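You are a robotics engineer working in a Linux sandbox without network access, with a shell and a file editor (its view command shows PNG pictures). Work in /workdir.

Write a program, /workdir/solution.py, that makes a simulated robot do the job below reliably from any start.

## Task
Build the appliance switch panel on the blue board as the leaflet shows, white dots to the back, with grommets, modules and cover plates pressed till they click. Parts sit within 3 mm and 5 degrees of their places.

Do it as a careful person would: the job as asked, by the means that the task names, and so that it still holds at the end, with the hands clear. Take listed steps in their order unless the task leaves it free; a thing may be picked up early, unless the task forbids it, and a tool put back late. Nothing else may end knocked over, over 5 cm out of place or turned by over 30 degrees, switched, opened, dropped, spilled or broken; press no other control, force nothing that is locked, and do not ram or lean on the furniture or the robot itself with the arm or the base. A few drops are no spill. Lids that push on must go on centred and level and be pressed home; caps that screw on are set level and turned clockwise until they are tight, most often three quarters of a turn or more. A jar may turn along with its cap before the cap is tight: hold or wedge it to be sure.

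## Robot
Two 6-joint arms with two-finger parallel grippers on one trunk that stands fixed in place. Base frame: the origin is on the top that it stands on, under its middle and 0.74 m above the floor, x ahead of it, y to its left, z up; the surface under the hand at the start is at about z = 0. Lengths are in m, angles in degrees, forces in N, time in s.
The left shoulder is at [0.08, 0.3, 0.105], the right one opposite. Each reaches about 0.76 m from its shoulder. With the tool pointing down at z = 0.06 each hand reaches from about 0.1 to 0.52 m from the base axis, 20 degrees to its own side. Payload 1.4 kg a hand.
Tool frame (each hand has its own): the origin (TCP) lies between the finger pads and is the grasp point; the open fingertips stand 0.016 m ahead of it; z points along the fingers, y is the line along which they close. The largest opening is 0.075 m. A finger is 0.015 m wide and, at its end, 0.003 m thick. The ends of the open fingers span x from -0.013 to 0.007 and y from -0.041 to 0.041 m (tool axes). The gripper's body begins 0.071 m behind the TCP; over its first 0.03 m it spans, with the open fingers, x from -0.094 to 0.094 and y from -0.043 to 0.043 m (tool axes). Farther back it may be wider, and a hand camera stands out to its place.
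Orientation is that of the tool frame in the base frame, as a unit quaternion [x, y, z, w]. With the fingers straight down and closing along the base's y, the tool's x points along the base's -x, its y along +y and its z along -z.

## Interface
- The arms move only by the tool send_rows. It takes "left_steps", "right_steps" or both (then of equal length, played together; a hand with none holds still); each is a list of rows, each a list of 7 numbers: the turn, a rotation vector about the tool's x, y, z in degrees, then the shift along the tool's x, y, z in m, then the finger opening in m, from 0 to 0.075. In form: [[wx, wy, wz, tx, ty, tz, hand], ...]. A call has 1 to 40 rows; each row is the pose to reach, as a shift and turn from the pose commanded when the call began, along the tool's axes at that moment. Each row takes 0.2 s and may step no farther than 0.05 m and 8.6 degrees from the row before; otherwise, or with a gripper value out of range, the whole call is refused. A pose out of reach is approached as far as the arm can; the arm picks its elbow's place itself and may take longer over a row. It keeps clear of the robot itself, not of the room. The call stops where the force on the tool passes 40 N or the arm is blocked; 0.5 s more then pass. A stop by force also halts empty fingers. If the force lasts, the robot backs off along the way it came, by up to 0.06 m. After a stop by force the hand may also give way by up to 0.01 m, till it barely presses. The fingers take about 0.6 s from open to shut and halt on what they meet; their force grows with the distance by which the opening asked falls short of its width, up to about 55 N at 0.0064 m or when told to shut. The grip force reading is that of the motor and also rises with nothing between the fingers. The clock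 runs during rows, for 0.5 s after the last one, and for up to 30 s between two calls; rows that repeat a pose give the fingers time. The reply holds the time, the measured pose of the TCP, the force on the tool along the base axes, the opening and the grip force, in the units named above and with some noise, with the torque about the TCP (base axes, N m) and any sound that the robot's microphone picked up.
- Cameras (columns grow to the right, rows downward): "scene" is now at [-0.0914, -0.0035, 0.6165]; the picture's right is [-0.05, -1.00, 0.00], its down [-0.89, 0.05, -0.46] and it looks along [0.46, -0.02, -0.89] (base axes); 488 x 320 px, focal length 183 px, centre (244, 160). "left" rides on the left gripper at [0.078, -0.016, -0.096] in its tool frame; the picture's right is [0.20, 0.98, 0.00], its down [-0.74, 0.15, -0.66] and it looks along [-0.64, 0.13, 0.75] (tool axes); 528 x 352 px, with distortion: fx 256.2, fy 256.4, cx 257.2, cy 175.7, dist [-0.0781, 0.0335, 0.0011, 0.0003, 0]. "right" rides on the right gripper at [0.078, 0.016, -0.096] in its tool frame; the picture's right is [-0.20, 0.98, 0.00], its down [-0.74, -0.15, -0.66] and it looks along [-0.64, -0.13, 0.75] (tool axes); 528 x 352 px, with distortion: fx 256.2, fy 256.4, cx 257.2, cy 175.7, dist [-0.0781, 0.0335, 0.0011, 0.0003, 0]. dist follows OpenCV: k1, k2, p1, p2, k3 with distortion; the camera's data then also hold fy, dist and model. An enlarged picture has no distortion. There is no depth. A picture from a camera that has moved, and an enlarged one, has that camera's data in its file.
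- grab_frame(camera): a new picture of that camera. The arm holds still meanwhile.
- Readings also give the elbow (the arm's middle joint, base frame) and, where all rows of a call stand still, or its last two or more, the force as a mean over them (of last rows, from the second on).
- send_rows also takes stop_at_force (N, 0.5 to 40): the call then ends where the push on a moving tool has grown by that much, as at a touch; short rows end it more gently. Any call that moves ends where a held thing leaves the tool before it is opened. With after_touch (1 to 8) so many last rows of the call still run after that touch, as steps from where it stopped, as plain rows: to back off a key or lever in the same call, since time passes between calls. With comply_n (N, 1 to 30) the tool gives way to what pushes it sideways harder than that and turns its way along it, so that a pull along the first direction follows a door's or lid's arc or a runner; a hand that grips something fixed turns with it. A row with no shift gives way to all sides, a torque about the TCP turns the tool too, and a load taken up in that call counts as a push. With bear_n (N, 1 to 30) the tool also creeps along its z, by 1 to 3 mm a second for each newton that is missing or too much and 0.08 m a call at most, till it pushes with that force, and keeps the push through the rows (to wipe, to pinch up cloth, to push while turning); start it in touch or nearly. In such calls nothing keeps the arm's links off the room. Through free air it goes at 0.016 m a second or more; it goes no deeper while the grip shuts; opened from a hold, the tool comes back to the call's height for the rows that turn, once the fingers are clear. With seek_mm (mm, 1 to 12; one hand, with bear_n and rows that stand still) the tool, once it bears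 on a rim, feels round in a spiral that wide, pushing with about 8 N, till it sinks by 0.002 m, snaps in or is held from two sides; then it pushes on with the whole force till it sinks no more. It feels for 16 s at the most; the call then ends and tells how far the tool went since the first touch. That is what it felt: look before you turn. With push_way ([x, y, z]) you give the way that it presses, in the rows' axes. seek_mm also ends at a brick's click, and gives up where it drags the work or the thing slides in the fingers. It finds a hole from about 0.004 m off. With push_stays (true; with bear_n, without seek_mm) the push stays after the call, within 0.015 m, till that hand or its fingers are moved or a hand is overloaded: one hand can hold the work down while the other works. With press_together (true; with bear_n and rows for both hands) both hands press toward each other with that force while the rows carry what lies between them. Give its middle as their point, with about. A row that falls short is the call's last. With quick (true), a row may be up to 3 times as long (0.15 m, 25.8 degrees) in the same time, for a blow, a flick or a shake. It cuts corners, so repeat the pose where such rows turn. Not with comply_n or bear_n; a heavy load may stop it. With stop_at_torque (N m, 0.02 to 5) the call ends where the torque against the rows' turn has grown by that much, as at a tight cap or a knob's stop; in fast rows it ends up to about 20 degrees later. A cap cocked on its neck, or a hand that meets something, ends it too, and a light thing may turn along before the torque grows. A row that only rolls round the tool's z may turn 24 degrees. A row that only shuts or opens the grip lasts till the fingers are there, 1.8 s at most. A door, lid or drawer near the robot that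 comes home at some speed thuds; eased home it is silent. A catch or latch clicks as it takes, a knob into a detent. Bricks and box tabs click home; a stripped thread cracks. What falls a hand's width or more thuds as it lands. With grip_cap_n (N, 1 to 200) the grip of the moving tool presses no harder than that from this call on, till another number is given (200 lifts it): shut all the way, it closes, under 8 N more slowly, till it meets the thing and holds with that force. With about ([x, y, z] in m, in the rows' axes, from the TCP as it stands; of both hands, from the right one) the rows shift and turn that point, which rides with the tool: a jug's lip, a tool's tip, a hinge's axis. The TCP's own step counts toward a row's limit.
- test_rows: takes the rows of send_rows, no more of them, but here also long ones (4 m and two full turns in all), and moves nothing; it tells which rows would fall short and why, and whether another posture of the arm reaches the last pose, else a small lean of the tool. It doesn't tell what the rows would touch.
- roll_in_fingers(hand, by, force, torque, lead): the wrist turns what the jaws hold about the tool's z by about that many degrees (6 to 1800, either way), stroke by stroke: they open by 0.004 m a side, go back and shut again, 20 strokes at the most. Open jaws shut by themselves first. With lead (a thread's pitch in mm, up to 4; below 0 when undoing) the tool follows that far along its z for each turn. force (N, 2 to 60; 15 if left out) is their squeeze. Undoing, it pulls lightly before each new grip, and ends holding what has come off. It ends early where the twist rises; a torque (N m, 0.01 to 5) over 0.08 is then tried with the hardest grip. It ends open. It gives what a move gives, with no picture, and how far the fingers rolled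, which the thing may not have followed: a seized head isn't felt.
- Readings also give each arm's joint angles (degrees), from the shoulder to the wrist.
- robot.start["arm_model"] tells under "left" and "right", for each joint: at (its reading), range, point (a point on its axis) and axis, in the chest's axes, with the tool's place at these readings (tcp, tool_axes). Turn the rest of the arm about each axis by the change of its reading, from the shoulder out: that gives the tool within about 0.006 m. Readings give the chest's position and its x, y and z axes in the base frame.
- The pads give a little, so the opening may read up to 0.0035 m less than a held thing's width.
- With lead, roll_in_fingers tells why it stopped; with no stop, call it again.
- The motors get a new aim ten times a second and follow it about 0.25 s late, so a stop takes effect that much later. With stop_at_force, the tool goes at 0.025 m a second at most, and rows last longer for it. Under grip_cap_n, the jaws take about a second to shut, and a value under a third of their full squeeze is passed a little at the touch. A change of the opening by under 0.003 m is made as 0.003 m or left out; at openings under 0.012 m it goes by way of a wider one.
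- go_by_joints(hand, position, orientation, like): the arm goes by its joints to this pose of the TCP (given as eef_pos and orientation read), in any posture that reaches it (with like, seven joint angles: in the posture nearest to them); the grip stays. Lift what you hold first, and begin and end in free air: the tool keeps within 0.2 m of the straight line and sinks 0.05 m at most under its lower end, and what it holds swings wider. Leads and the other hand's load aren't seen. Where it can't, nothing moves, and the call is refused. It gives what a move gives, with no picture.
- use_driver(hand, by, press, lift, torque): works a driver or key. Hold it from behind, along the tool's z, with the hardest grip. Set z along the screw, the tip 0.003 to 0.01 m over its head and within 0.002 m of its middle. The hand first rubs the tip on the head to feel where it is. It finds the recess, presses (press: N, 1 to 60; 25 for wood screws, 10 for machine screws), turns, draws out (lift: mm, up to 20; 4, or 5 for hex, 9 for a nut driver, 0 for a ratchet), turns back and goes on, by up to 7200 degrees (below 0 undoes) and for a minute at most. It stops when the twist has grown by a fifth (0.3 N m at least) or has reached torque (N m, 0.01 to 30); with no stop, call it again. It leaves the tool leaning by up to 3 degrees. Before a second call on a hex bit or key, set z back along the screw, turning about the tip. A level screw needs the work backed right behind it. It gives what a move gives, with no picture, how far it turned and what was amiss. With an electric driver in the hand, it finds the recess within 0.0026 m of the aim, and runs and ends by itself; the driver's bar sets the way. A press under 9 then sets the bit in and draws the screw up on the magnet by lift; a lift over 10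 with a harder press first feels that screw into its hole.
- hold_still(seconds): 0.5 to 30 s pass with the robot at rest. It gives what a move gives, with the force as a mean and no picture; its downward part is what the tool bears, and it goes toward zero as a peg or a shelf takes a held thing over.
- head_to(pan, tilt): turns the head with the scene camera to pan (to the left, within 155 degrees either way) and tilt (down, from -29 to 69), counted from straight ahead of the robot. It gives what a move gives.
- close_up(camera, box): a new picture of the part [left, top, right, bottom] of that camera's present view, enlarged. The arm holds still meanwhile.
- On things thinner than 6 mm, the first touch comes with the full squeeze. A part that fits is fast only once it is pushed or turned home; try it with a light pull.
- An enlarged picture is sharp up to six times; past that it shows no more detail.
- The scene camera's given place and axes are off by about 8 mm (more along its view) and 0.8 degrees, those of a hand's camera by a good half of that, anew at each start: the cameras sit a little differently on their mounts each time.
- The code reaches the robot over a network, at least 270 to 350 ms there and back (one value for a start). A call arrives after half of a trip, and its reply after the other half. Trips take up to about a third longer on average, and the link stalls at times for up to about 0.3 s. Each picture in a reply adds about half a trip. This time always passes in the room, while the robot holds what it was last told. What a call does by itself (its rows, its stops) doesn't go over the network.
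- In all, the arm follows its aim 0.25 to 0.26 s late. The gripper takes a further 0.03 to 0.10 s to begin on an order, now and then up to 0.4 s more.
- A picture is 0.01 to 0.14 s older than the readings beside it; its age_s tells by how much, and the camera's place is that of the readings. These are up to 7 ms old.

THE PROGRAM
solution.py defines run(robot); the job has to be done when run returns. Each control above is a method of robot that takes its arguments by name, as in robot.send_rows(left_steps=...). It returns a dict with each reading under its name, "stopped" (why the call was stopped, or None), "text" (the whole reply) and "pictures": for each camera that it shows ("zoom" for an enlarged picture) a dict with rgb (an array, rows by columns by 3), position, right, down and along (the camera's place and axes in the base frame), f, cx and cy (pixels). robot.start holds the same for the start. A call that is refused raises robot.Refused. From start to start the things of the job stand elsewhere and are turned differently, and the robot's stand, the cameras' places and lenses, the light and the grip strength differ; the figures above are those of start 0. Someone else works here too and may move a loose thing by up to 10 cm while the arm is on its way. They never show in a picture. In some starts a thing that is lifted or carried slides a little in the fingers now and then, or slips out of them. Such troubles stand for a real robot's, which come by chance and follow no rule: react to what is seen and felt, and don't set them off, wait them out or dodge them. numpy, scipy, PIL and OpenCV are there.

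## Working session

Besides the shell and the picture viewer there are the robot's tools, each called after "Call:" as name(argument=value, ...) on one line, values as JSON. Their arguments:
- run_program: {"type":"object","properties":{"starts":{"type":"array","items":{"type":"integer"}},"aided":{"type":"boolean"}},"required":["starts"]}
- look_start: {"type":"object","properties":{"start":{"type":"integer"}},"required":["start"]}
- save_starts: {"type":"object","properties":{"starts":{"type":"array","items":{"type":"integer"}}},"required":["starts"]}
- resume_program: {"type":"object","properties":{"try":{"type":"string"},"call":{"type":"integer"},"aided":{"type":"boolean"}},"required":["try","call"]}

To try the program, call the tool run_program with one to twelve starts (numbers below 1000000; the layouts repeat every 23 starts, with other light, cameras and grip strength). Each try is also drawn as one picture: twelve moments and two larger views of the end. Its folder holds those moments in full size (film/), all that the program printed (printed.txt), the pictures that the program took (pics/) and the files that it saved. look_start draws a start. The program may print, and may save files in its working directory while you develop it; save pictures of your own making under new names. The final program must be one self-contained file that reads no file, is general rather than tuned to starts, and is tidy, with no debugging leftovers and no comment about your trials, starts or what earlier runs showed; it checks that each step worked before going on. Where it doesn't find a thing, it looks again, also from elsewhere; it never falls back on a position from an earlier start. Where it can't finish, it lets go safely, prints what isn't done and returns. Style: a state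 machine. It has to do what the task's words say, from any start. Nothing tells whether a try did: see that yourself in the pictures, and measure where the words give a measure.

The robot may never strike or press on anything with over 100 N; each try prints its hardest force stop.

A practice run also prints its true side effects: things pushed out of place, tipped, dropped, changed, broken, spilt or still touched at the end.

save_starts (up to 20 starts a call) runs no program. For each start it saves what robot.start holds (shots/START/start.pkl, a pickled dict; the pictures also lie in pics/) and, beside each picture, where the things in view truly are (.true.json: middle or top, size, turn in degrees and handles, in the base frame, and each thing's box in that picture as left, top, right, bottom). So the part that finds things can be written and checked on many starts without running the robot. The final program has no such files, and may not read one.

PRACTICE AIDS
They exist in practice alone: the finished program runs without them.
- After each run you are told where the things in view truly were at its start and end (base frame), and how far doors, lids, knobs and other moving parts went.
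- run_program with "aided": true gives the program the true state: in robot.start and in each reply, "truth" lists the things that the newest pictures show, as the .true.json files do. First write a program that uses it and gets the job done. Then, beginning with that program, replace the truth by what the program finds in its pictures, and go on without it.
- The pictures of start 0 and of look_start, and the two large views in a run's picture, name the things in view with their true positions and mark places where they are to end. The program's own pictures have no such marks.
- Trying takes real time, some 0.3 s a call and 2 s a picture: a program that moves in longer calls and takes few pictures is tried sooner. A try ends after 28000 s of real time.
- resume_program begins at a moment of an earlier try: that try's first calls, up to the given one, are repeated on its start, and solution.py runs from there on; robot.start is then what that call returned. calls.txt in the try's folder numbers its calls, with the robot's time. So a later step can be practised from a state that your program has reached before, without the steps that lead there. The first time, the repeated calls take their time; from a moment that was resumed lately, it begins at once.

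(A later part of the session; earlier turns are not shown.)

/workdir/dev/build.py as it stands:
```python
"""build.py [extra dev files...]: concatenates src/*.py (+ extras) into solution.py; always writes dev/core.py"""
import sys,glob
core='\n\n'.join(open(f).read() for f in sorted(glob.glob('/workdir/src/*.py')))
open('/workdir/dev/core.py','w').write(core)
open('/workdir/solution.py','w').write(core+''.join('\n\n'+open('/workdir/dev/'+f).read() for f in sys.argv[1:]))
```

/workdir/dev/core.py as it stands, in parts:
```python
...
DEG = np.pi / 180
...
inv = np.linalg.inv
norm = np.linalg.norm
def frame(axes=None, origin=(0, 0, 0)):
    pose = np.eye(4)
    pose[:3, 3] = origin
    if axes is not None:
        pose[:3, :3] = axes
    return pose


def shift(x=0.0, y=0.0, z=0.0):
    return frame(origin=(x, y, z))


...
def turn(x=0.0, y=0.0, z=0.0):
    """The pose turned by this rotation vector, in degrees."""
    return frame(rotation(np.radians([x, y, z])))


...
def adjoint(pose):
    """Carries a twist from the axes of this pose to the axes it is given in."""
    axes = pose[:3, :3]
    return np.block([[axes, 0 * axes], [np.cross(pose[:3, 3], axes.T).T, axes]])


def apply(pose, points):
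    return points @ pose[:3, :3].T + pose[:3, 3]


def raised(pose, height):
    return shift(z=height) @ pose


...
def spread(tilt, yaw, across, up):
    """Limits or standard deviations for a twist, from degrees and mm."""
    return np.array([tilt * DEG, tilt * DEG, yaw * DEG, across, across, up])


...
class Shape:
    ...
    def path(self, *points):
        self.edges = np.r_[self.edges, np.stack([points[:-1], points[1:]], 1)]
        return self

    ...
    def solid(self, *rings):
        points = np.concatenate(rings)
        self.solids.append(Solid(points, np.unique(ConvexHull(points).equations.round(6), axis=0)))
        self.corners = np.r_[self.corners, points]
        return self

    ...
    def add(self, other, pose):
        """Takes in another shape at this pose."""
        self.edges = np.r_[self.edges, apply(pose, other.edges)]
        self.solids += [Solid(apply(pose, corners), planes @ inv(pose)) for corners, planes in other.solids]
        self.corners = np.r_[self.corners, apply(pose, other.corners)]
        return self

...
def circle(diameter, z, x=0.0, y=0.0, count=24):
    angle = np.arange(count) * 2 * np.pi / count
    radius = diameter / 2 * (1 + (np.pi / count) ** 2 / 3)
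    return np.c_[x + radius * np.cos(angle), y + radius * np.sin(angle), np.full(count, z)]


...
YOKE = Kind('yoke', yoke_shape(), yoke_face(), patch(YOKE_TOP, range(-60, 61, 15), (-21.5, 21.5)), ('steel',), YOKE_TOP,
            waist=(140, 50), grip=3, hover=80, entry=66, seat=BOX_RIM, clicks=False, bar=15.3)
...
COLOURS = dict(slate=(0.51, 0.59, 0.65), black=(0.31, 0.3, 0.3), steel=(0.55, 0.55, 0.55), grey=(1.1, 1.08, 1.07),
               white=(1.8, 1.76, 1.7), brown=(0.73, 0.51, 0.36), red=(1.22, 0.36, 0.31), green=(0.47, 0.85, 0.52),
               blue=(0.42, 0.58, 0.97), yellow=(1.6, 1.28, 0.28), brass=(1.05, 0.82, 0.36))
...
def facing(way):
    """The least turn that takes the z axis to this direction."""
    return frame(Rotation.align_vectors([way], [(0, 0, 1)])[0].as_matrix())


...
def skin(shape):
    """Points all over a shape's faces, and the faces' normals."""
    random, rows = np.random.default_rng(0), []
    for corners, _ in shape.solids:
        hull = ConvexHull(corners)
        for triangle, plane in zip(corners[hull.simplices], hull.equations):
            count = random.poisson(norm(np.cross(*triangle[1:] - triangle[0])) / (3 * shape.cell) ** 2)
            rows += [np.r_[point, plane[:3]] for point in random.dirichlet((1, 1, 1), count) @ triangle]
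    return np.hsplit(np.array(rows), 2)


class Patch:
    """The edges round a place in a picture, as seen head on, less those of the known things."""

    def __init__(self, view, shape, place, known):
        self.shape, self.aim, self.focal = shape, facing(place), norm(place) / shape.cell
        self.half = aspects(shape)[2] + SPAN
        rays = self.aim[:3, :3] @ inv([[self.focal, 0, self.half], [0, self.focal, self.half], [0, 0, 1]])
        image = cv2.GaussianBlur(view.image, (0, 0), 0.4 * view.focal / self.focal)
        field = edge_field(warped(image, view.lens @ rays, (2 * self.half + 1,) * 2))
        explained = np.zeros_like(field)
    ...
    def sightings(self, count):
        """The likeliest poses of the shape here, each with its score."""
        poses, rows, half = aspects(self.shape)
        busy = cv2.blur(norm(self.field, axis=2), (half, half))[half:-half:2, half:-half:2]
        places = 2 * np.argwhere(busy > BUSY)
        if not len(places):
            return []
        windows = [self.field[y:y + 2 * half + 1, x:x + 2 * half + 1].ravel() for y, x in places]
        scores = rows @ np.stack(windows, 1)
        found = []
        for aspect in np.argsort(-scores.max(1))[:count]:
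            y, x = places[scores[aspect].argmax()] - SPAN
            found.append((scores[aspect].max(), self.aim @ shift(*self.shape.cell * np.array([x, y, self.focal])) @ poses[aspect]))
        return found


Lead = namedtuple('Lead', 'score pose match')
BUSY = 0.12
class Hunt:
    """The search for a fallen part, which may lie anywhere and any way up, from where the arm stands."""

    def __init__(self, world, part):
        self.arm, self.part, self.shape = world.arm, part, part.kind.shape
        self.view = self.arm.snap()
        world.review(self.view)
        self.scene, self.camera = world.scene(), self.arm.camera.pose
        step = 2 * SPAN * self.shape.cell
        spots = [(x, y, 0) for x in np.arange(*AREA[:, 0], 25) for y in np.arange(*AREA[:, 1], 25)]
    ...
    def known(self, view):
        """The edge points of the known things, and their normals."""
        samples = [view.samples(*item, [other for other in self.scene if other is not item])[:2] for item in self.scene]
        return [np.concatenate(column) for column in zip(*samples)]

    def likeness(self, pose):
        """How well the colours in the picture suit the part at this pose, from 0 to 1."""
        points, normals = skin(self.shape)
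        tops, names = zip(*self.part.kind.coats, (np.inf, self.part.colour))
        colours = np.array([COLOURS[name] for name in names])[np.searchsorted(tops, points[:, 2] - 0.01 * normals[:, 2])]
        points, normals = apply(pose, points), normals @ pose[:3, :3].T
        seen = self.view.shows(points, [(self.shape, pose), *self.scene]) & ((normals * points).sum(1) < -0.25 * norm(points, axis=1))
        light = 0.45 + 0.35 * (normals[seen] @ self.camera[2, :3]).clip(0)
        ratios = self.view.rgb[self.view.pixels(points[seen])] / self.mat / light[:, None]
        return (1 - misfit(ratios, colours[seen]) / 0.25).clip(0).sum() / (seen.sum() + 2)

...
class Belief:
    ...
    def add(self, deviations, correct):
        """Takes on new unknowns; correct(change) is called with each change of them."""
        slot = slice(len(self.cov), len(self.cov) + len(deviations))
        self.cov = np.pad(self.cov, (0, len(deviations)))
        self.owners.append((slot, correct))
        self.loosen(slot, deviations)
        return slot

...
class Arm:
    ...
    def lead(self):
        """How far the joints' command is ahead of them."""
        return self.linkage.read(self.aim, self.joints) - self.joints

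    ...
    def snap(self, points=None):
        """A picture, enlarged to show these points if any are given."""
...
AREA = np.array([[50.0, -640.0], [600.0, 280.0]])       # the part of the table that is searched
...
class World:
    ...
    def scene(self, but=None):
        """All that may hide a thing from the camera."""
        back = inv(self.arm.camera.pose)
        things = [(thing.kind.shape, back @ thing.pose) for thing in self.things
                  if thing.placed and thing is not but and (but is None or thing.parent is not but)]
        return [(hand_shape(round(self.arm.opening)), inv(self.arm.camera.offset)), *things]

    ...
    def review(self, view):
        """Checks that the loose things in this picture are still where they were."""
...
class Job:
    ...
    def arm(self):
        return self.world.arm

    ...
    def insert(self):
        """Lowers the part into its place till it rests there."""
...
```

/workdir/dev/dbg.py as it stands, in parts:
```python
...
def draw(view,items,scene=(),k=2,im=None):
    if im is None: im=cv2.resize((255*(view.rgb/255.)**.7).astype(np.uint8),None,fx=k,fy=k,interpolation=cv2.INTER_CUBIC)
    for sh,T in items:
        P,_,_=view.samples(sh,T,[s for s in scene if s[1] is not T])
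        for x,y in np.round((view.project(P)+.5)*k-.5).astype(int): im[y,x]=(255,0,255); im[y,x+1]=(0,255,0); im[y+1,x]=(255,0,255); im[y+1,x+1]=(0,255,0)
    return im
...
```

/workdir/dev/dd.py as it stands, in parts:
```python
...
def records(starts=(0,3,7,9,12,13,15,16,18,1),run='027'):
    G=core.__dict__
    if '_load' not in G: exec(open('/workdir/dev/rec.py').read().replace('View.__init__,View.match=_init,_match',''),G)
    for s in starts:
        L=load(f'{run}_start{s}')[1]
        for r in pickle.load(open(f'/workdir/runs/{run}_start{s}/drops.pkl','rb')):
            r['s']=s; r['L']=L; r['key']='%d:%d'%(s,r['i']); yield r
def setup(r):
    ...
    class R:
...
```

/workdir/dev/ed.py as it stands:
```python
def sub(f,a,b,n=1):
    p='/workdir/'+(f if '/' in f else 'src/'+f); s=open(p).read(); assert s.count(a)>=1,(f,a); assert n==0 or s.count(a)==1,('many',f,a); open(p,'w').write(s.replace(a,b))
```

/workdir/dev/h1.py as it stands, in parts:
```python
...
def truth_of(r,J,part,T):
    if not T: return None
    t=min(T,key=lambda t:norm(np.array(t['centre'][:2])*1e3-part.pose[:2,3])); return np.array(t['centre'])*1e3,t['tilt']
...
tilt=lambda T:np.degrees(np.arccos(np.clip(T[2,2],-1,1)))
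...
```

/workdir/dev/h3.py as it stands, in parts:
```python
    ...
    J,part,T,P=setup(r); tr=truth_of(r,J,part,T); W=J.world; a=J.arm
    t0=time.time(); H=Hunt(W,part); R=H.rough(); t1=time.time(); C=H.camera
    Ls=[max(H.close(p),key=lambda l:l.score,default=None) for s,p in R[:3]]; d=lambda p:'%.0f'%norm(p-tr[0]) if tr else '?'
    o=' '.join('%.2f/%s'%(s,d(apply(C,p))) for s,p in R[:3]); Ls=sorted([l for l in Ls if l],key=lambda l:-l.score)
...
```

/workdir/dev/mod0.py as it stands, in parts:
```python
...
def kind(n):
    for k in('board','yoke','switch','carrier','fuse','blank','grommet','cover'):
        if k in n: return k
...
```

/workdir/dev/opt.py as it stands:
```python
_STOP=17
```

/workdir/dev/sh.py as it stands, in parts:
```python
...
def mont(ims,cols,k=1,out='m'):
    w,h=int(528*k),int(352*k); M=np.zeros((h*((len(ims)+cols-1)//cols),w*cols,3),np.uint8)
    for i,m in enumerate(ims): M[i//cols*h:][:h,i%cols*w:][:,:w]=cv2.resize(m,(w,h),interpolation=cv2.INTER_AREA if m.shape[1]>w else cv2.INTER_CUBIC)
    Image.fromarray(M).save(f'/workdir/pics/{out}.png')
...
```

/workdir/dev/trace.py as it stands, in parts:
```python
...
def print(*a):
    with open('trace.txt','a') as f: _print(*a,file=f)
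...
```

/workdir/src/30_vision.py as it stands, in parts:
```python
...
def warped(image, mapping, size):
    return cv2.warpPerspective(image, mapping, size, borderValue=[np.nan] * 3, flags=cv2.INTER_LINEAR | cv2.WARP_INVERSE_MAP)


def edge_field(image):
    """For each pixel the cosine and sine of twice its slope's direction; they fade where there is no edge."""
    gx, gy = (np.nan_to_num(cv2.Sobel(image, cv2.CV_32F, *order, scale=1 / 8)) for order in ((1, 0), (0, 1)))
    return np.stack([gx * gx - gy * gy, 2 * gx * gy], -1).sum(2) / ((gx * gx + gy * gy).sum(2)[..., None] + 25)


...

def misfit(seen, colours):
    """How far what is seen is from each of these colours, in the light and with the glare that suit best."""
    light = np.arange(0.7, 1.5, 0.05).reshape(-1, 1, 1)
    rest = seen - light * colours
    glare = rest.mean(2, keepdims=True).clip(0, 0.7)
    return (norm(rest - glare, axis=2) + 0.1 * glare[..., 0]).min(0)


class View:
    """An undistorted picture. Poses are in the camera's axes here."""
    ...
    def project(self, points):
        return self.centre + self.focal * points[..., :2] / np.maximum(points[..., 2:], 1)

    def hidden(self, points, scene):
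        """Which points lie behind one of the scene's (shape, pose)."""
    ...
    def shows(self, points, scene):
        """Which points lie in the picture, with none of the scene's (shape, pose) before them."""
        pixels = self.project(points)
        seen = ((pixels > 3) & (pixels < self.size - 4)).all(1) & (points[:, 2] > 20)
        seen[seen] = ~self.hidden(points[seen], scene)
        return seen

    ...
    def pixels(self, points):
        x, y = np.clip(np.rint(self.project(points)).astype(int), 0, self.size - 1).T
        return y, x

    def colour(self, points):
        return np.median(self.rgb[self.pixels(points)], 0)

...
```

View /workdir/pics/m2.png

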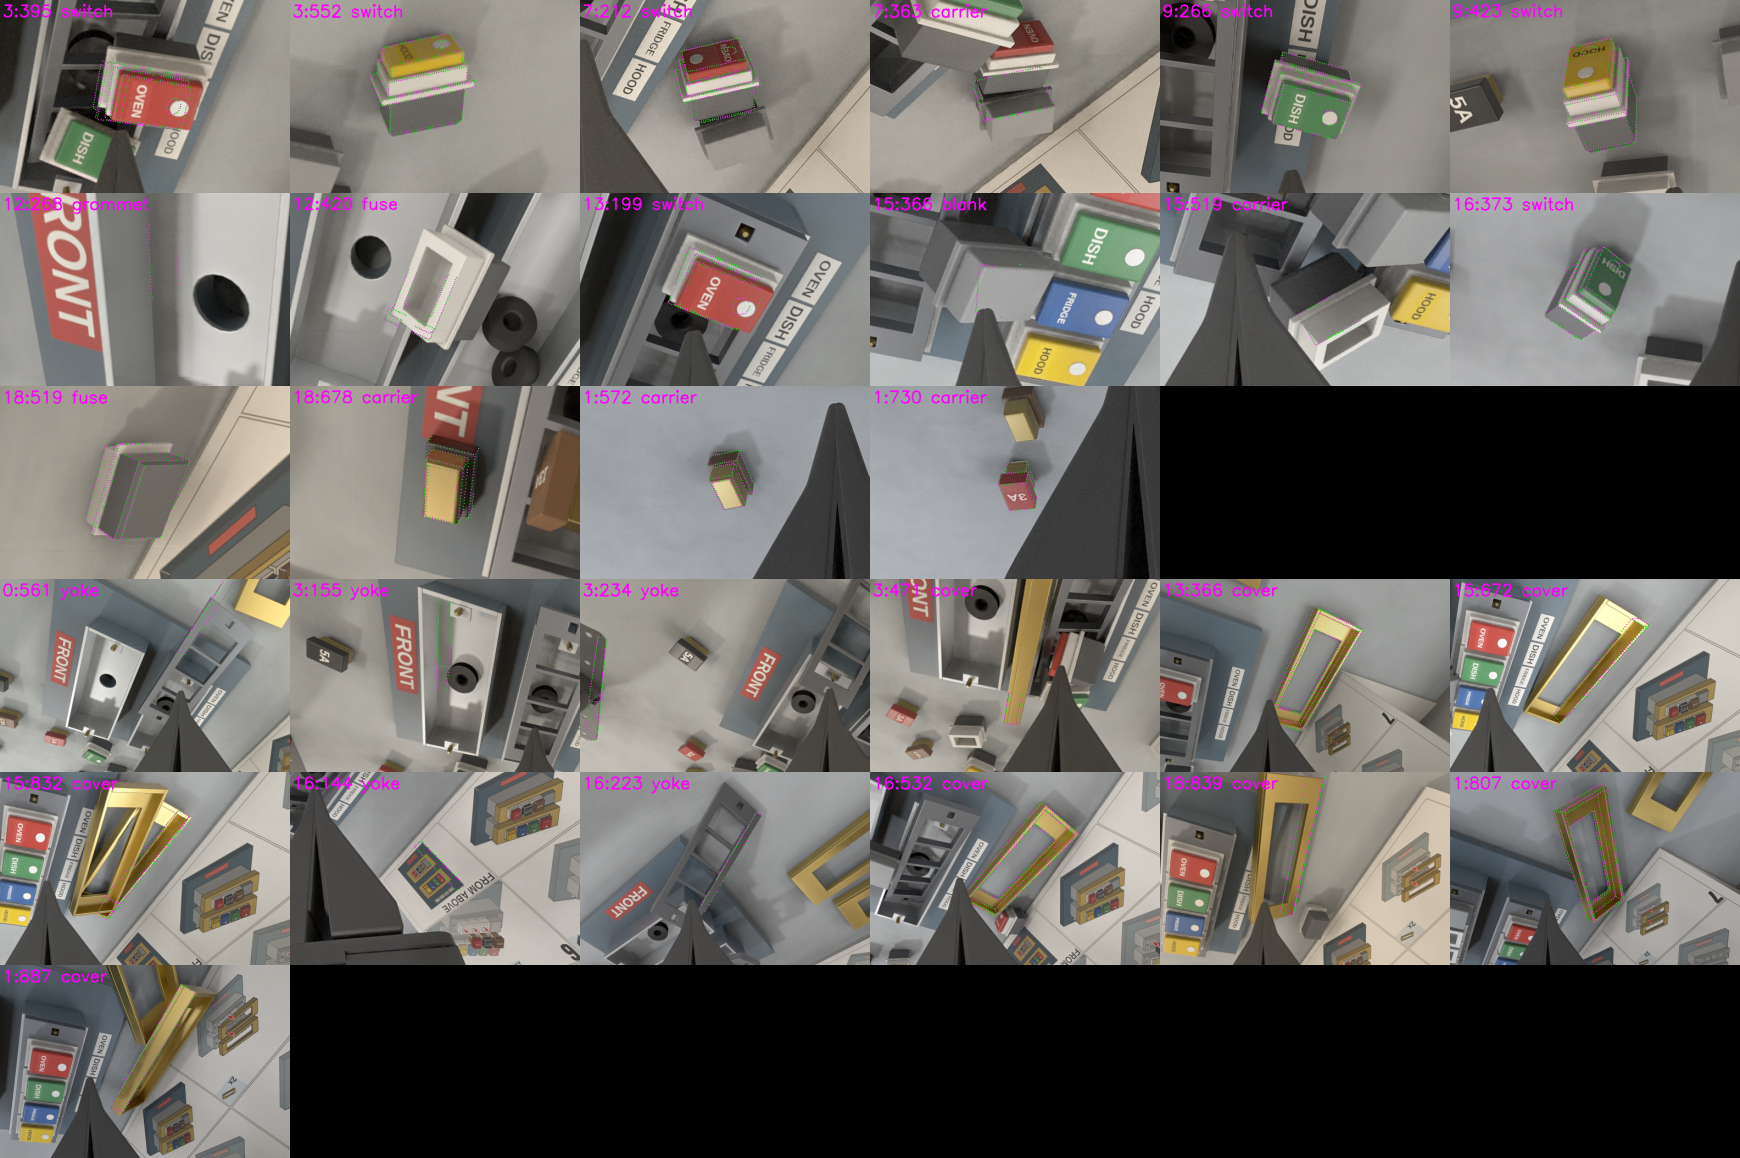

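```bash
cd /workdir && cat > src/35_fallen.py <<'E'
# ---------------------------------------------------------------- vision for fallen parts

SPAN = 20           # how many cells round a place a fallen part is looked for
RANGE = 280.0       # the usual distance from the camera

# poses: of a shape about its middle; rows: for each, its edges over a square of cells; half: that square's half side;
# full: the evidence of the usual pose when all its edges show.
Aspects = namedtuple('Aspects', 'poses rows half full')
Lead = namedtuple('Lead', 'score pose match')


def facing(way):
    """The least turn that takes the z axis to this direction."""
    return frame(Rotation.align_vectors([way], [(0, 0, 1)])[0].as_matrix())


def evidence(places, ways):
    """Weights for edge points, given as complex numbers; those that one line in a picture could match count less."""
    gaps = (places[:, None] - places) * ways.conj()
    alike = ((ways[:, None] * ways.conj()) ** 2).real.clip(0) * np.exp(-(gaps.real / 2) ** 2 - np.abs(gaps.imag) / 12)
    weights = alike.sum(1) ** -0.5
    return weights / np.sqrt(weights @ alike @ weights + 1e-9)


def thinned(points, normals):
    some = slice(None, None, len(points) // 200 + 1)
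    return points[some], normals[some] @ (1, 1j)


@cache
def aspects(shape):
    """A shape as seen from all sides."""
    half = int(shape.radius / shape.cell) + 3
    side = 2 * half + 1
    eye = View(dict(rgb=np.zeros((3 * side, 3 * side, 3)), f=3 * RANGE / shape.cell, cx=1.5 * side, cy=1.5 * side))
    poses, rows, totals = [], [], []
    for index, z in enumerate(np.linspace(-0.99, 0.99, 120)):
        bearing = index * 0.618 % 1 * np.pi         # every part looks much the same after half a turn
        pose = inv(facing(np.r_[np.sqrt(1 - z * z) * np.array([np.cos(bearing), np.sin(bearing)]), z])) @ shift(*-shape.middle)
        points, ways = thinned(*eye.samples(shape, raised(pose, RANGE), [])[:2])
        places = (eye.project(points) - eye.centre) @ (1, 1j) / 3
        weights = evidence(places, ways)
        totals.append(weights.sum())
        for roll in range(0, 360, 10 if shape.small else 5):
            spun = np.exp(1j * roll * DEG)
            cells = np.rint(places * spun + half * (1 + 1j))
            columns = 2 * np.clip(cells.imag * side + cells.real, 0, side * side - 1).astype(int)
            values = weights * (ways * spun) ** 2
            rows.append(sparse.csr_matrix((np.r_[values.real, values.imag], np.r_[columns, columns + 1], [0, 2 * len(ways)]),
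                                          (1, 2 * side * side), np.float32))
            poses.append(turn(z=roll) @ pose)
    return Aspects(poses, sparse.vstack(rows, 'csr'), half, np.percentile(totals, 75))


@cache
def skin(shape):
    """Points all over a shape's faces, and the faces' normals."""
    random, rows = np.random.default_rng(0), []
    for corners, _ in shape.solids:
        hull = ConvexHull(corners)
        for triangle, plane in zip(corners[hull.simplices], hull.equations):
            count = random.poisson(norm(np.cross(*triangle[1:] - triangle[0])) / (4 * shape.cell) ** 2)
            rows += [np.r_[point, plane[:3]] for point in random.dirichlet((1, 1, 1), count) @ triangle]
    return np.hsplit(np.array(rows), 2)


class Patch:
    """The edges round a place in a picture, as seen head on, less those of the known things."""

    def __init__(self, view, shape, place, known):
        self.shape, self.aspects = shape, aspects(shape)
        self.aim, self.focal, self.half = facing(place), norm(place) / shape.cell, self.aspects.half + SPAN
        rays = self.aim[:3, :3] @ inv([[self.focal, 0, self.half], [0, self.focal, self.half], [0, 0, 1]])
        image = cv2.GaussianBlur(view.image, (0, 0), 0.4 * view.focal / self.focal)
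        field = edge_field(warped(image, view.lens @ rays, (2 * self.half + 1,) * 2)) @ (1, 1j)
        explained, (cells, ways) = np.zeros_like(field), self.cells(known[0], known[1] @ (1, 1j))
        np.add.at(explained, cells, ways ** 2)
        field *= 1 - (12 * (field * blurred(explained, 1.2).conj()).real / (np.abs(field) + 1e-6)).clip(0, 1)
        self.field = blurred(field, 0.8).astype(np.complex64)

    def cells(self, points, ways):
        """The rows and columns on which these edge points fall, and the ways of those that do."""
        points = apply(inv(self.aim), points)
        cells = np.rint(self.focal * points[:, :2] / points[:, 2:] + self.half).astype(int)
        inside = ((cells >= 0) & (cells <= 2 * self.half)).all(1)
        return (cells[inside, 1], cells[inside, 0]), ways[inside]

    def score(self, points, normals):
        (y, x), ways = self.cells(*thinned(points, normals))
        return evidence(x + 1j * y, ways) @ (self.field[y, x] * ways.conj() ** 2).real / self.aspects.full

    def sightings(self, count):
        """The likeliest poses of the shape here, each with its score."""
        poses, rows, half, full = self.aspects
        places = 2 * np.argwhere(cv2.blur(np.abs(self.field), (half, half))[half:-half:2, half:-half:2] > 0.12)
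        if not len(places):
            return []
        windows = np.array([self.field[y:y + 2 * half + 1, x:x + 2 * half + 1].ravel() for y, x in places])
        scores = rows @ windows.view(np.float32).T / full
        found = []
        for aspect in np.argsort(-scores.max(1))[:count]:
            y, x = places[scores[aspect].argmax()] - SPAN
            found.append((scores[aspect].max(), self.aim @ shift(*self.shape.cell * np.array([x, y, self.focal])) @ poses[aspect]))
        return found


def blurred(field, sigma):
    return cv2.GaussianBlur(field.real, (0, 0), sigma) + 1j * cv2.GaussianBlur(field.imag, (0, 0), sigma)


class Relief:
    """The height of the known things all over the table, by the millimetre."""

    def __init__(self, things):
        self.heights = np.zeros(np.ptp(AREA, axis=0).astype(int)[::-1], np.float32)
        solids = [apply(thing.pose, solid.corners) for thing in things for solid in thing.kind.shape.solids]
        for corners in sorted(solids, key=lambda corners: corners[:, 2].max()):
            cv2.fillConvexPoly(self.heights, cv2.convexHull((corners[:, :2] - AREA[0]).astype(np.int32)), corners[:, 2].max())
        self.widened = cv2.dilate(self.heights, np.ones((9, 9), np.uint8))

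    def gaps(self, points, heights):
        cells = np.clip((points[..., :2] - AREA[0]).astype(int), 0, np.array(heights.shape[::-1]) - 1)
        return points[..., 2] - heights[cells[..., 1], cells[..., 0]]

    def landed(self, shape, pose, eye):
        """The pose, moved along the line of sight to where the shape meets what lies below."""
        points, normals = skin(shape)
        middle = apply(pose, shape.middle)
        moves = np.outer(np.arange(130, -1, -3) - middle[2], (eye - middle) / (eye - middle)[2])
        core = apply(pose, points - 3 * normals)
        meets = self.gaps(core + moves[:, None], self.heights).min(1) < 2
        return shift(*moves[meets.argmax()]) @ pose

    def unrest(self, shape, pose):
        """By how many mm the shape, at this pose, fails to be propped up from all sides."""
        points = apply(pose, np.r_[skin(shape)[0], shape.corners])
        gaps = self.gaps(points, self.widened)
        props = points[gaps < max(gaps.min(), 0) + 3 * shape.cell] - apply(pose, shape.middle)
        return max(gaps.min() - 4, 0) + max(-points[:, 2].min() - 6, 0) + max(-(props @ circle(2, 0).T).max(0).min(), 0)


class Hunt:
    """The search for a fallen part, which may lie anywhere and any way up, from where the arm stands."""

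    def __init__(self, world, part):
        self.arm, self.part, self.shape = world.arm, part, part.kind.shape
        self.view = self.arm.snap()
        world.review(self.view)
        self.scene, self.camera = world.scene(), self.arm.camera.pose
        self.relief = Relief([thing for thing in world.things if thing.placed and thing is not world.stand])
        spots = self.grid(25, 0)
        self.mat = self.view.colour(spots[self.view.shows(spots, self.scene)])

    def grid(self, step, z):
        """Points all over the table, in the camera's axes."""
        xs, ys = (np.arange(*ends + step / 2, step) for ends in AREA.T)
        return apply(inv(self.camera), np.array([(x, y, z) for x in xs for y in ys]))

    def known(self, view):
        """The edge points of the known things, and their normals."""
        samples = [view.samples(*item, [other for other in self.scene if other is not item])[:2] for item in self.scene]
        return [np.concatenate(column) for column in zip(*samples)]

    def likeness(self, pose):
        """How well the colours in the picture suit the part at this pose, from 0 to 1."""
        points, normals = skin(self.shape)
        tops, names = zip(*self.part.kind.coats, (np.inf, self.part.colour))
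        colours = np.array([COLOURS[name] for name in names])[np.searchsorted(tops, points[:, 2] - 0.01 * normals[:, 2])]
        points, normals = apply(pose, points), normals @ pose[:3, :3].T
        front = ~self.view.hidden(points, [(self.shape, pose)]) & ((normals * points).sum(1) < -0.25 * norm(points, axis=1))
        seen = front & self.view.shows(points, self.scene[:1])
        light = 0.45 + 0.35 * (normals[seen] @ self.camera[2, :3]).clip(0)
        ratios = self.view.rgb[self.view.pixels(points[seen])] / self.mat / light[:, None]
        return (1 - misfit(ratios, colours[seen]) / 0.25).clip(0).sum() / (front.sum() + 2)

    def odds(self, pose):
        """What speaks for this pose, apart from the edges: its colours, its rest and its nearness to where the part fell."""
        place = self.camera @ pose
        way = norm((apply(place, self.shape.middle) - self.part.middle)[:2])
        return self.likeness(pose) - min(self.relief.unrest(self.shape, place) / (20 * self.shape.cell), 0.5) - way / 1500

    def rated(self, sightings):
        """The sightings, each brought to rest and rated, the best first."""
        rated = []
        for score, pose in sightings:
            landed = inv(self.camera) @ self.relief.landed(self.shape, self.camera @ pose, self.camera[:3, 3])
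            rated.append((score + 0.4 * self.odds(landed) - abs(np.log(landed[2, 3] / pose[2, 3])) / 2, landed))
        return sorted(rated, key=lambda sighting: -sighting[0])

    def places(self):
        """The likeliest places, the best first."""
        known, step = self.known(self.view), 2 * SPAN * self.shape.cell
        low, high = self.grid(step, 15), self.grid(step, 62)
        high = high[[self.relief.gaps(apply(self.camera, point) + circle(step, 0), self.relief.heights).min() < 45 for point in high]]
        places = np.r_[low, high]
        large = [(shape, pose) for shape, pose in self.scene[1:] if not shape.small]
        places = places[self.view.shows(places, large) & (norm(places, axis=1) < 1.6 * RANGE)]
        best = []
        for score, pose in self.rated(sum((Patch(self.view, self.shape, place, known).sightings(12) for place in places), [])):
            place = apply(pose, self.shape.middle)
            if all(norm(place - other) > 20 * self.shape.cell for _, other in best):
                best.append((score, place))
        return best

    def leads(self, place, hints=()):
        """What an enlarged picture of this place shows."""
        view = self.arm.snap(apply(self.camera @ shift(*place), circle(3 * self.shape.radius, 0)))
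        patch = Patch(view, self.shape, place, self.known(view))

        def refined(pose):
            cov, eye = np.diag(spread(5, 5, self.shape.cell, self.shape.cell) ** 2), inv(pose)[:3, 3] - self.shape.middle
            cov[3:, 3:] += np.outer(eye, eye) * 0.025 ** 2
            about = adjoint(shift(*self.shape.middle))
            match = view.match(self.shape, pose, about @ cov @ about.T, self.scene)
            edges = match.support * match.share ** 0.5, patch.score(*view.samples(self.shape, match.pose, self.scene)[:2])
            return Lead(sum(edges) + self.odds(match.pose), self.camera @ match.pose, (match, (*edges, self.likeness(match.pose), self.relief.unrest(self.shape,self.camera@match.pose)), view))

        poses = [pose for _, pose in self.rated(patch.sightings(150))[:14]] + [inv(self.camera) @ hint for hint in hints]
        leads = sorted(map(refined, poses), key=lambda lead: -lead.score)
        return leads + [refined(lead.match[0].pose @ turn(z=yaw)) for lead in leads[:3] for yaw in (0, 180)]
E
python3 dev/build.py rec.py opt.py trace.py; cd dev; sed -i 's/H.rough()/H.places()/; s/H.close(p)/H.leads(p)/' h3.py
export OMP_NUM_THREADS=1; python3 h3.py f 0 > /tmp/f0 2>&1 & timeout 560 python3 h3.py s 0 0; wait; cat /tmp/f0
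```

```text
3:395 switch 0 0.59/9 0.51/37 0.42/113 | 1.83 [0.79 0.46 0.59 0.22] d9 t1 | 1.48/13 1.13/115 13+8s
3:552 switch 86 0.69/7 0.54/73 0.53/104 | 1.97 [0.68 0.62 0.73 0.  ] d6 t86 | 1.50/75 1.36/102 11+6s
7:212 switch 86 0.63/14 0.45/39 0.37/144 | 1.74 [0.77 0.55 0.49 0.  ] d3 t89 | 1.44/16 0.92/140 12+5s
7:363 carrier 106 0.51/3 0.51/218 0.47/206 | 1.63 [0.79 0.24 0.61 0.  ] d2 t110 | 1.36/209 1.32/224 9+4s
9:266 switch 0 0.56/14 0.41/120 0.40/139 | 1.93 [0.79 0.48 0.66 0.  ] d13 t1 | 0.87/139 0.84/128 11+6s
9:423 switch 78 0.72/13 0.49/52 0.44/232 | 2.00 [0.76 0.57 0.7  0.  ] d14 t78 | 1.46/53 1.00/240 8+6s
12:268 grommet 71 0.63/290 0.62/120 0.59/120 | 1.66 [0.68 0.41 0.65 0.  ] d120 t67 | 1.48/301 1.09/105 5+3s
12:420 fuse None 0.72/? 0.48/? 0.46/? | 2.04 [0.87 0.45 0.76 0.  ] d? t47 | 1.09/? 1.04/? 9+5s
13:199 switch 0 0.44/108 0.43/33 0.38/260 | 1.45 [0.67 0.21 0.57 0.  ] d21 t7 | 0.94/94 0.88/253 8+4s
15:366 blank 33 0.51/302 0.48/15 0.44/215 | 1.95 [0.81 0.33 0.82 0.  ] d3 t33 | 1.22/302 0.63/224 7+4s
15:519 carrier 83 0.53/285 0.48/47 0.47/53 | 1.67 [0.63 0.22 0.84 0.  ] d35 t43 | 1.48/289 1.36/62 5+3s
16:373 switch 78 0.74/3 0.46/119 0.42/169 | 2.08 [0.78 0.62 0.75 0.  ] d3 t79 | 1.28/179 0.96/116 7+4s
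18:519 fuse 180 0.66/10 0.45/238 0.43/225 | 1.95 [0.76 0.48 0.8  0.  ] d11 t179 | 1.19/246 0.93/182 5+4s
18:678 carrier 81 0.55/57 0.48/9 0.39/364 | 1.63 [0.81 0.41 0.46 0.  ] d60 t179 | 1.61/9 0.38/375 5+3s
1:572 carrier 180 0.66/5 0.35/301 0.28/134 | 1.88 [0.76 0.59 0.63 0.  ] d5 t177 | 0.66/135 0.36/323 4+3s
1:730 carrier None 0.64/? 0.60/? 0.31/? | 1.83 [0.83 0.57 0.58 0.  ] d? t1 | 1.65/? 0.08/? 4+2s
0:561 yoke 1 0.43/10 0.30/94 0.27/71 | 1.70 [0.8  0.28 0.62 0.  ] d6 t1 | 1.23/28 1.20/96 9+8s
3:155 yoke 0 0.43/9 0.40/94 0.36/176 | 1.81 [0.87 0.21 0.73 0.  ] d7 t180 | 1.50/95 1.04/177 9+9s
3:234 yoke 30 0.61/9 0.39/117 0.34/307 | 1.93 [0.75 0.37 0.83 0.  ] d7 t151 | 1.17/303 1.07/109 9+7s
3:471 cover 90 0.14/94 0.13/295 0.12/181 | 0.48 [0.39 0.18 0.05 0.  ] d227 t95 | 0.37/483 0.37/92 7+6s
13:366 cover None 0.73/? 0.31/? 0.26/? | 1.92 [0.82 0.66 0.47 0.  ] d? t179 | 1.87/? 1.24/? 5+6s
15:672 cover 180 0.59/27 0.25/83 0.20/216 | 1.64 [0.64 0.69 0.38 0.  ] d3 t177 | 1.28/23 -0.12/184 4+5s
15:832 cover 166 0.71/35 0.38/58 0.23/231 | 1.60 [0.63 0.58 0.47 1.53] d20 t155 | 1.27/32 -0.10/160 4+6s
16:144 yoke 24 0.50/3 0.28/154 0.23/237 | 1.74 [0.74 0.28 0.72 0.  ] d1 t24 | 0.77/237 0.71/205 5+6s
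16:223 yoke 28 0.62/7 0.41/89 0.30/64 | 1.97 [0.75 0.44 0.79 0.  ] d4 t153 | 1.97/4 1.28/17 8+7s
16:532 cover 180 0.74/19 0.29/124 0.25/123 | 1.92 [0.81 0.65 0.51 0.  ] d5 t180 | 1.00/93 0.15/116 7+5s
18:839 cover 22 0.66/13 0.35/65 0.21/194 | 2.09 [0.82 0.55 0.73 0.  ] d13 t21 | 1.92/13 -0.09/163 4+4s
1:807 cover None 0.66/? 0.25/? 0.20/? | 1.74 [0.74 0.64 0.38 0.  ] d? t155 | 1.67/? 0.24/? 4+5s
1:887 cover None 0.48/? 0.30/? 0.23/? | 1.48 [0.55 0.26 0.76 1.49] d? t121 | 1.16/? -0.08/? 3+4s
```

```bash
cd /workdir && cat > /tmp/e.py <<'E'
import sys; sys.path.insert(0,'/workdir/dev')
from ed import sub
sub('35_fallen.py','''        moves = np.outer(np.arange(130, -1, -3) - middle[2], (eye - middle) / (eye - middle)[2])
        core = apply(pose, points - 3 * normals)
        meets = self.gaps(core + moves[:, None], self.heights).min(1) < 2
        return shift(*moves[meets.argmax()]) @ pose
''','''        moves = np.outer(np.arange(0, 130, 2) - middle[2], (eye - middle) / (eye - middle)[2])
        gaps = np.percentile(self.gaps(apply(pose, points - 3 * normals) + moves[:, None], self.heights), 2, axis=1)
        return shift(*moves[np.argmin(np.abs(gaps - 3) + 0.25 * np.abs(moves[:, 2]))]) @ pose
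''')
sub('30_vision.py','def misfit(seen, colours):','def misfit(seen, colours, glare_cost=0.1):')
sub('30_vision.py','+ 0.1 * glare[..., 0]','+ glare_cost * glare[..., 0]')
sub('35_fallen.py','misfit(ratios, colours[seen]) / 0.25','misfit(ratios, colours[seen], glare_cost=0.3) / 0.3')
E
python3 /tmp/e.py; python3 dev/build.py rec.py opt.py trace.py; cd dev; cat > h4.py <<'E'
from h1 import *
import core
ims=[]; R=list(records()); half=int(sys.argv[1]); keys=sys.argv[2].split(',') if len(sys.argv)>2 else None
for n in range(0,len(R),3):
    if (R[n]['key'] not in keys) if keys else n//3%2!=half: continue
    assert [r['what'][1] for r in R[n:n+3]]==[0,1,2]
    best=[]; o=''; tr=None
    for r in R[n:n+3]:
        J,part,T,P=setup(r); tr=truth_of(r,J,part,T) or tr; W=J.world; sh=part.kind.shape
        H=Hunt(W,part); mid=lambda l:apply(l.pose,sh.middle); Ls=[]
        for s,p in H.places()[:3]: Ls+=H.leads(p)
        for l in best[-1:]:
            p=apply(inv(H.camera),mid(l))
            if H.view.shows(p[None],H.scene[:1])[0]: Ls+=H.leads(p,[l.pose])
        if not Ls: o+=' | none'; continue
        l=max(Ls,key=lambda l:l.score); d='%.0f'%norm(mid(l)-tr[0]) if tr else '?'
        o+=' | %.2f d%s t%.0f'%(l.score,d,tilt(l.pose))
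        ok=[b for b in best if norm(mid(b)-mid(l))<12 and (abs if part.kind is YOKE else float)(b.pose[:3,2]@l.pose[:3,2])>np.cos(15*DEG)]
        best.append(l)
        if ok: o+=' AGREE'; break
    print(R[n]['key'],part.kind.name,tr and tr[1],o,flush=True)
    im=draw(l.match[2],[(sh,l.match[0].pose)],H.scene,k=1); cv2.putText(im,R[n]['key']+' '+part.kind.name,(4,30),0,1,(255,0,255),2); ims.append(im)
mont(ims,6,.55,'m%d'%half)
E
export OMP_NUM_THREADS=1; python3 h4.py 1 > /tmp/f1 2>&1 & python3 h4.py 0 >/tmp/f0 2>&1; wait; cat /tmp/f0 /tmp/f1
```

```text
Still running in the background as job /tmp/bash_jobs.1000/d3058bbf4448 (pid 8975).
```

```bash
cd /workdir; cat /tmp/bash_jobs.1000/d3058bbf4448/stdout | tail -80; cat /tmp/bash_jobs.1000/d3058bbf4448/stderr | tail; wc -l src/*; ls dev
```

```text
0:561 yoke 1  | 1.66 d6 t1 | 1.71 d7 t180 AGREE
3:234 yoke 30  | 1.97 d7 t151 | 1.90 d8 t151 AGREE
3:395 switch 0  | 1.82 d8 t1 | 2.01 d7 t1 AGREE
3:552 switch 86  | 1.97 d6 t86 | 1.96 d6 t86 AGREE
7:212 switch 86  | 1.76 d3 t89 | 1.14 d108 t169 | 1.03 d468 t139
7:363 carrier 106  | 1.63 d1 t101 | 1.90 d1 t106 AGREE
9:266 switch 0  | 1.95 d13 t1 | 2.08 d13 t1 AGREE
9:423 switch 78  | 1.97 d14 t78 | 1.89 d14 t79 AGREE
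12:268 grommet 71  | 2.08 d7 t71 | 1.55 d9 t72 AGREE
12:420 fuse 47  | 2.06 d? t47 | 1.18 d66 t167 | 1.07 d306 t137
13:199 switch 0  | 1.30 d26 t43 | 1.71 d2 t0 | 1.42 d228 t162
13:366 cover None  | 1.86 d? t179 | 1.90 d? t179 AGREE
15:366 blank 33  | 1.97 d3 t33 | 2.09 d4 t33 AGREE
15:519 carrier 83  | 1.67 d81 t43 | 1.47 d232 t41 | 1.40 d255 t38
15:672 cover 180  | 1.95 d7 t180 | 1.70 d5 t180 AGREE
15:832 cover 166  | 1.60 d20 t155 | 1.66 d6 t166 | 1.53 d12 t166 AGREE
16:223 yoke 28  | 1.98 d4 t152 | 2.03 d4 t28 AGREE
16:373 switch 78  | 2.01 d3 t79 | 1.47 d6 t83 AGREE
16:532 cover 180  | 1.91 d5 t180 | 1.71 d6 t179 AGREE
18:519 fuse 180  | 1.94 d11 t179 | 1.91 d11 t178 AGREE
18:678 carrier 81  | 1.65 d10 t81 | 1.61 d9 t82 AGREE
18:839 cover 22  | 2.06 d13 t21 | 2.03 d12 t21 AGREE
1:572 carrier 180  | 1.77 d5 t177 | 0.51 d289 t40 | 1.59 d5 t179 AGREE
1:730 carrier None  | 1.74 d? t1 | 1.62 d? t179 | 1.40 d? t179
1:887 cover None  | 1.31 d? t59 | 1.34 d? t144 | 1.26 d? t156
3:155 yoke 0  | 1.78 d7 t180 | 1.75 d7 t180 AGREE
3:312 switch 31  | 1.76 d13 t34 | 1.55 d16 t34 | 1.67 d11 t36 AGREE
3:471 cover 90  | 0.53 d60 t100 | 0.88 d5 t89 | 0.28 d107 t56
3:627 fuse 83  | 1.93 d7 t83 | 2.08 d7 t84 AGREE
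7:287 switch 86  | 1.63 d124 t90 | 1.95 d126 t85 AGREE
9:184 switch 0  | 1.65 d13 t1 | 1.68 d12 t1 AGREE
9:345 fuse 86  | 1.89 d? t94 | 1.89 d20 t63 | 2.12 d14 t100 AGREE
9:498 carrier 0  | 2.06 d13 t0 | 1.79 d14 t1 AGREE
12:345 grommet 47  | 2.01 d9 t28 | 1.39 d12 t37 AGREE
12:496 switch 86  | 1.93 d6 t87 | 1.95 d6 t84 AGREE
13:279 switch None  | 1.74 d? t0 | 2.06 d? t179 | 1.61 d? t0 AGREE
13:448 fuse None  | 2.06 d? t79 | 2.03 d? t74 AGREE
15:444 fuse 34  | 2.08 d2 t34 | 2.00 d3 t34 AGREE
15:595 fuse 34  | 1.34 d57 t172 | 1.98 d3 t33 | 1.12 d211 t49
15:750 carrier 0  | 2.00 d2 t1 | 2.00 d2 t1 AGREE
16:144 yoke 24  | 1.76 d1 t24 | 1.69 d2 t156 AGREE
16:298 blank 0  | 2.02 d3 t0 | 1.95 d2 t1 AGREE
16:448 switch 86  | 1.87 d7 t85 | 1.96 d7 t87 AGREE
18:441 blank 86  | 1.14 d106 t43 | 1.15 d223 t30 | 1.21 d291 t30
18:597 carrier 180  | 1.79 d9 t178 | 1.50 d10 t179 AGREE
18:759 fuse 0  | 1.96 d9 t0 | 1.88 d9 t0 AGREE
18:917 fuse 0  | 2.05 d243 t79 | 1.86 d241 t178 | 1.80 d241 t178 AGREE
1:650 carrier None  | 1.81 d? t179 | 1.87 d? t177 | 1.86 d? t180 AGREE
1:807 cover None  | 1.76 d? t155 | 1.90 d? t155 AGREE
   24 src/00_head.py
   72 src/10_geometry.py
  182 src/20_shapes.py
   67 src/25_parts.py
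  207 src/30_vision.py
  219 src/35_fallen.py
   72 src/40_belief.py
  288 src/50_arm.py
  175 src/60_world.py
  159 src/70_planner.py
  357 src/80_job.py
 1822 total
D4.pkl
__pycache__
ba.py
ba2.py
ba3.py
brief.py
build.py
cal1.py
cal4.pkl
cal5.py
cal5_011_start1.pkl
cal5_011_start13.pkl
cal5_011_start4.pkl
cal6.py
core.py
core_old.py
cover.py
cover2.py
db.py
db2.py
db3.py
dbg.py
dd.py
drop.py
e1.py
e2.py
e3.py
e4.py
ed.py
ev.py
fing.py
fr1.py
h1.py
h2.py
h3.py
h4.py
kin0.py
lay.py
leaf.py
leaf2.py
lg.py
mod0.py
mot0.py
mot1.py
opt.py
ov.py
pw.py
rec.py
rp.py
selfD.pkl
selfan.py
selfan2.py
selfmap.py
selfmap2.py
sh.py
show.py
stiff.py
sup.py
t1.py
t10.py
t11.py
t12.py
t13.py
t14.py
t15.py
t16.py
t17.py
t18.py
t19.py
t2.py
t3.py
t4.py
t5.py
t6.py
t7.py
t8.py
t9.py
trace.py
truth.py
vis0.py
```

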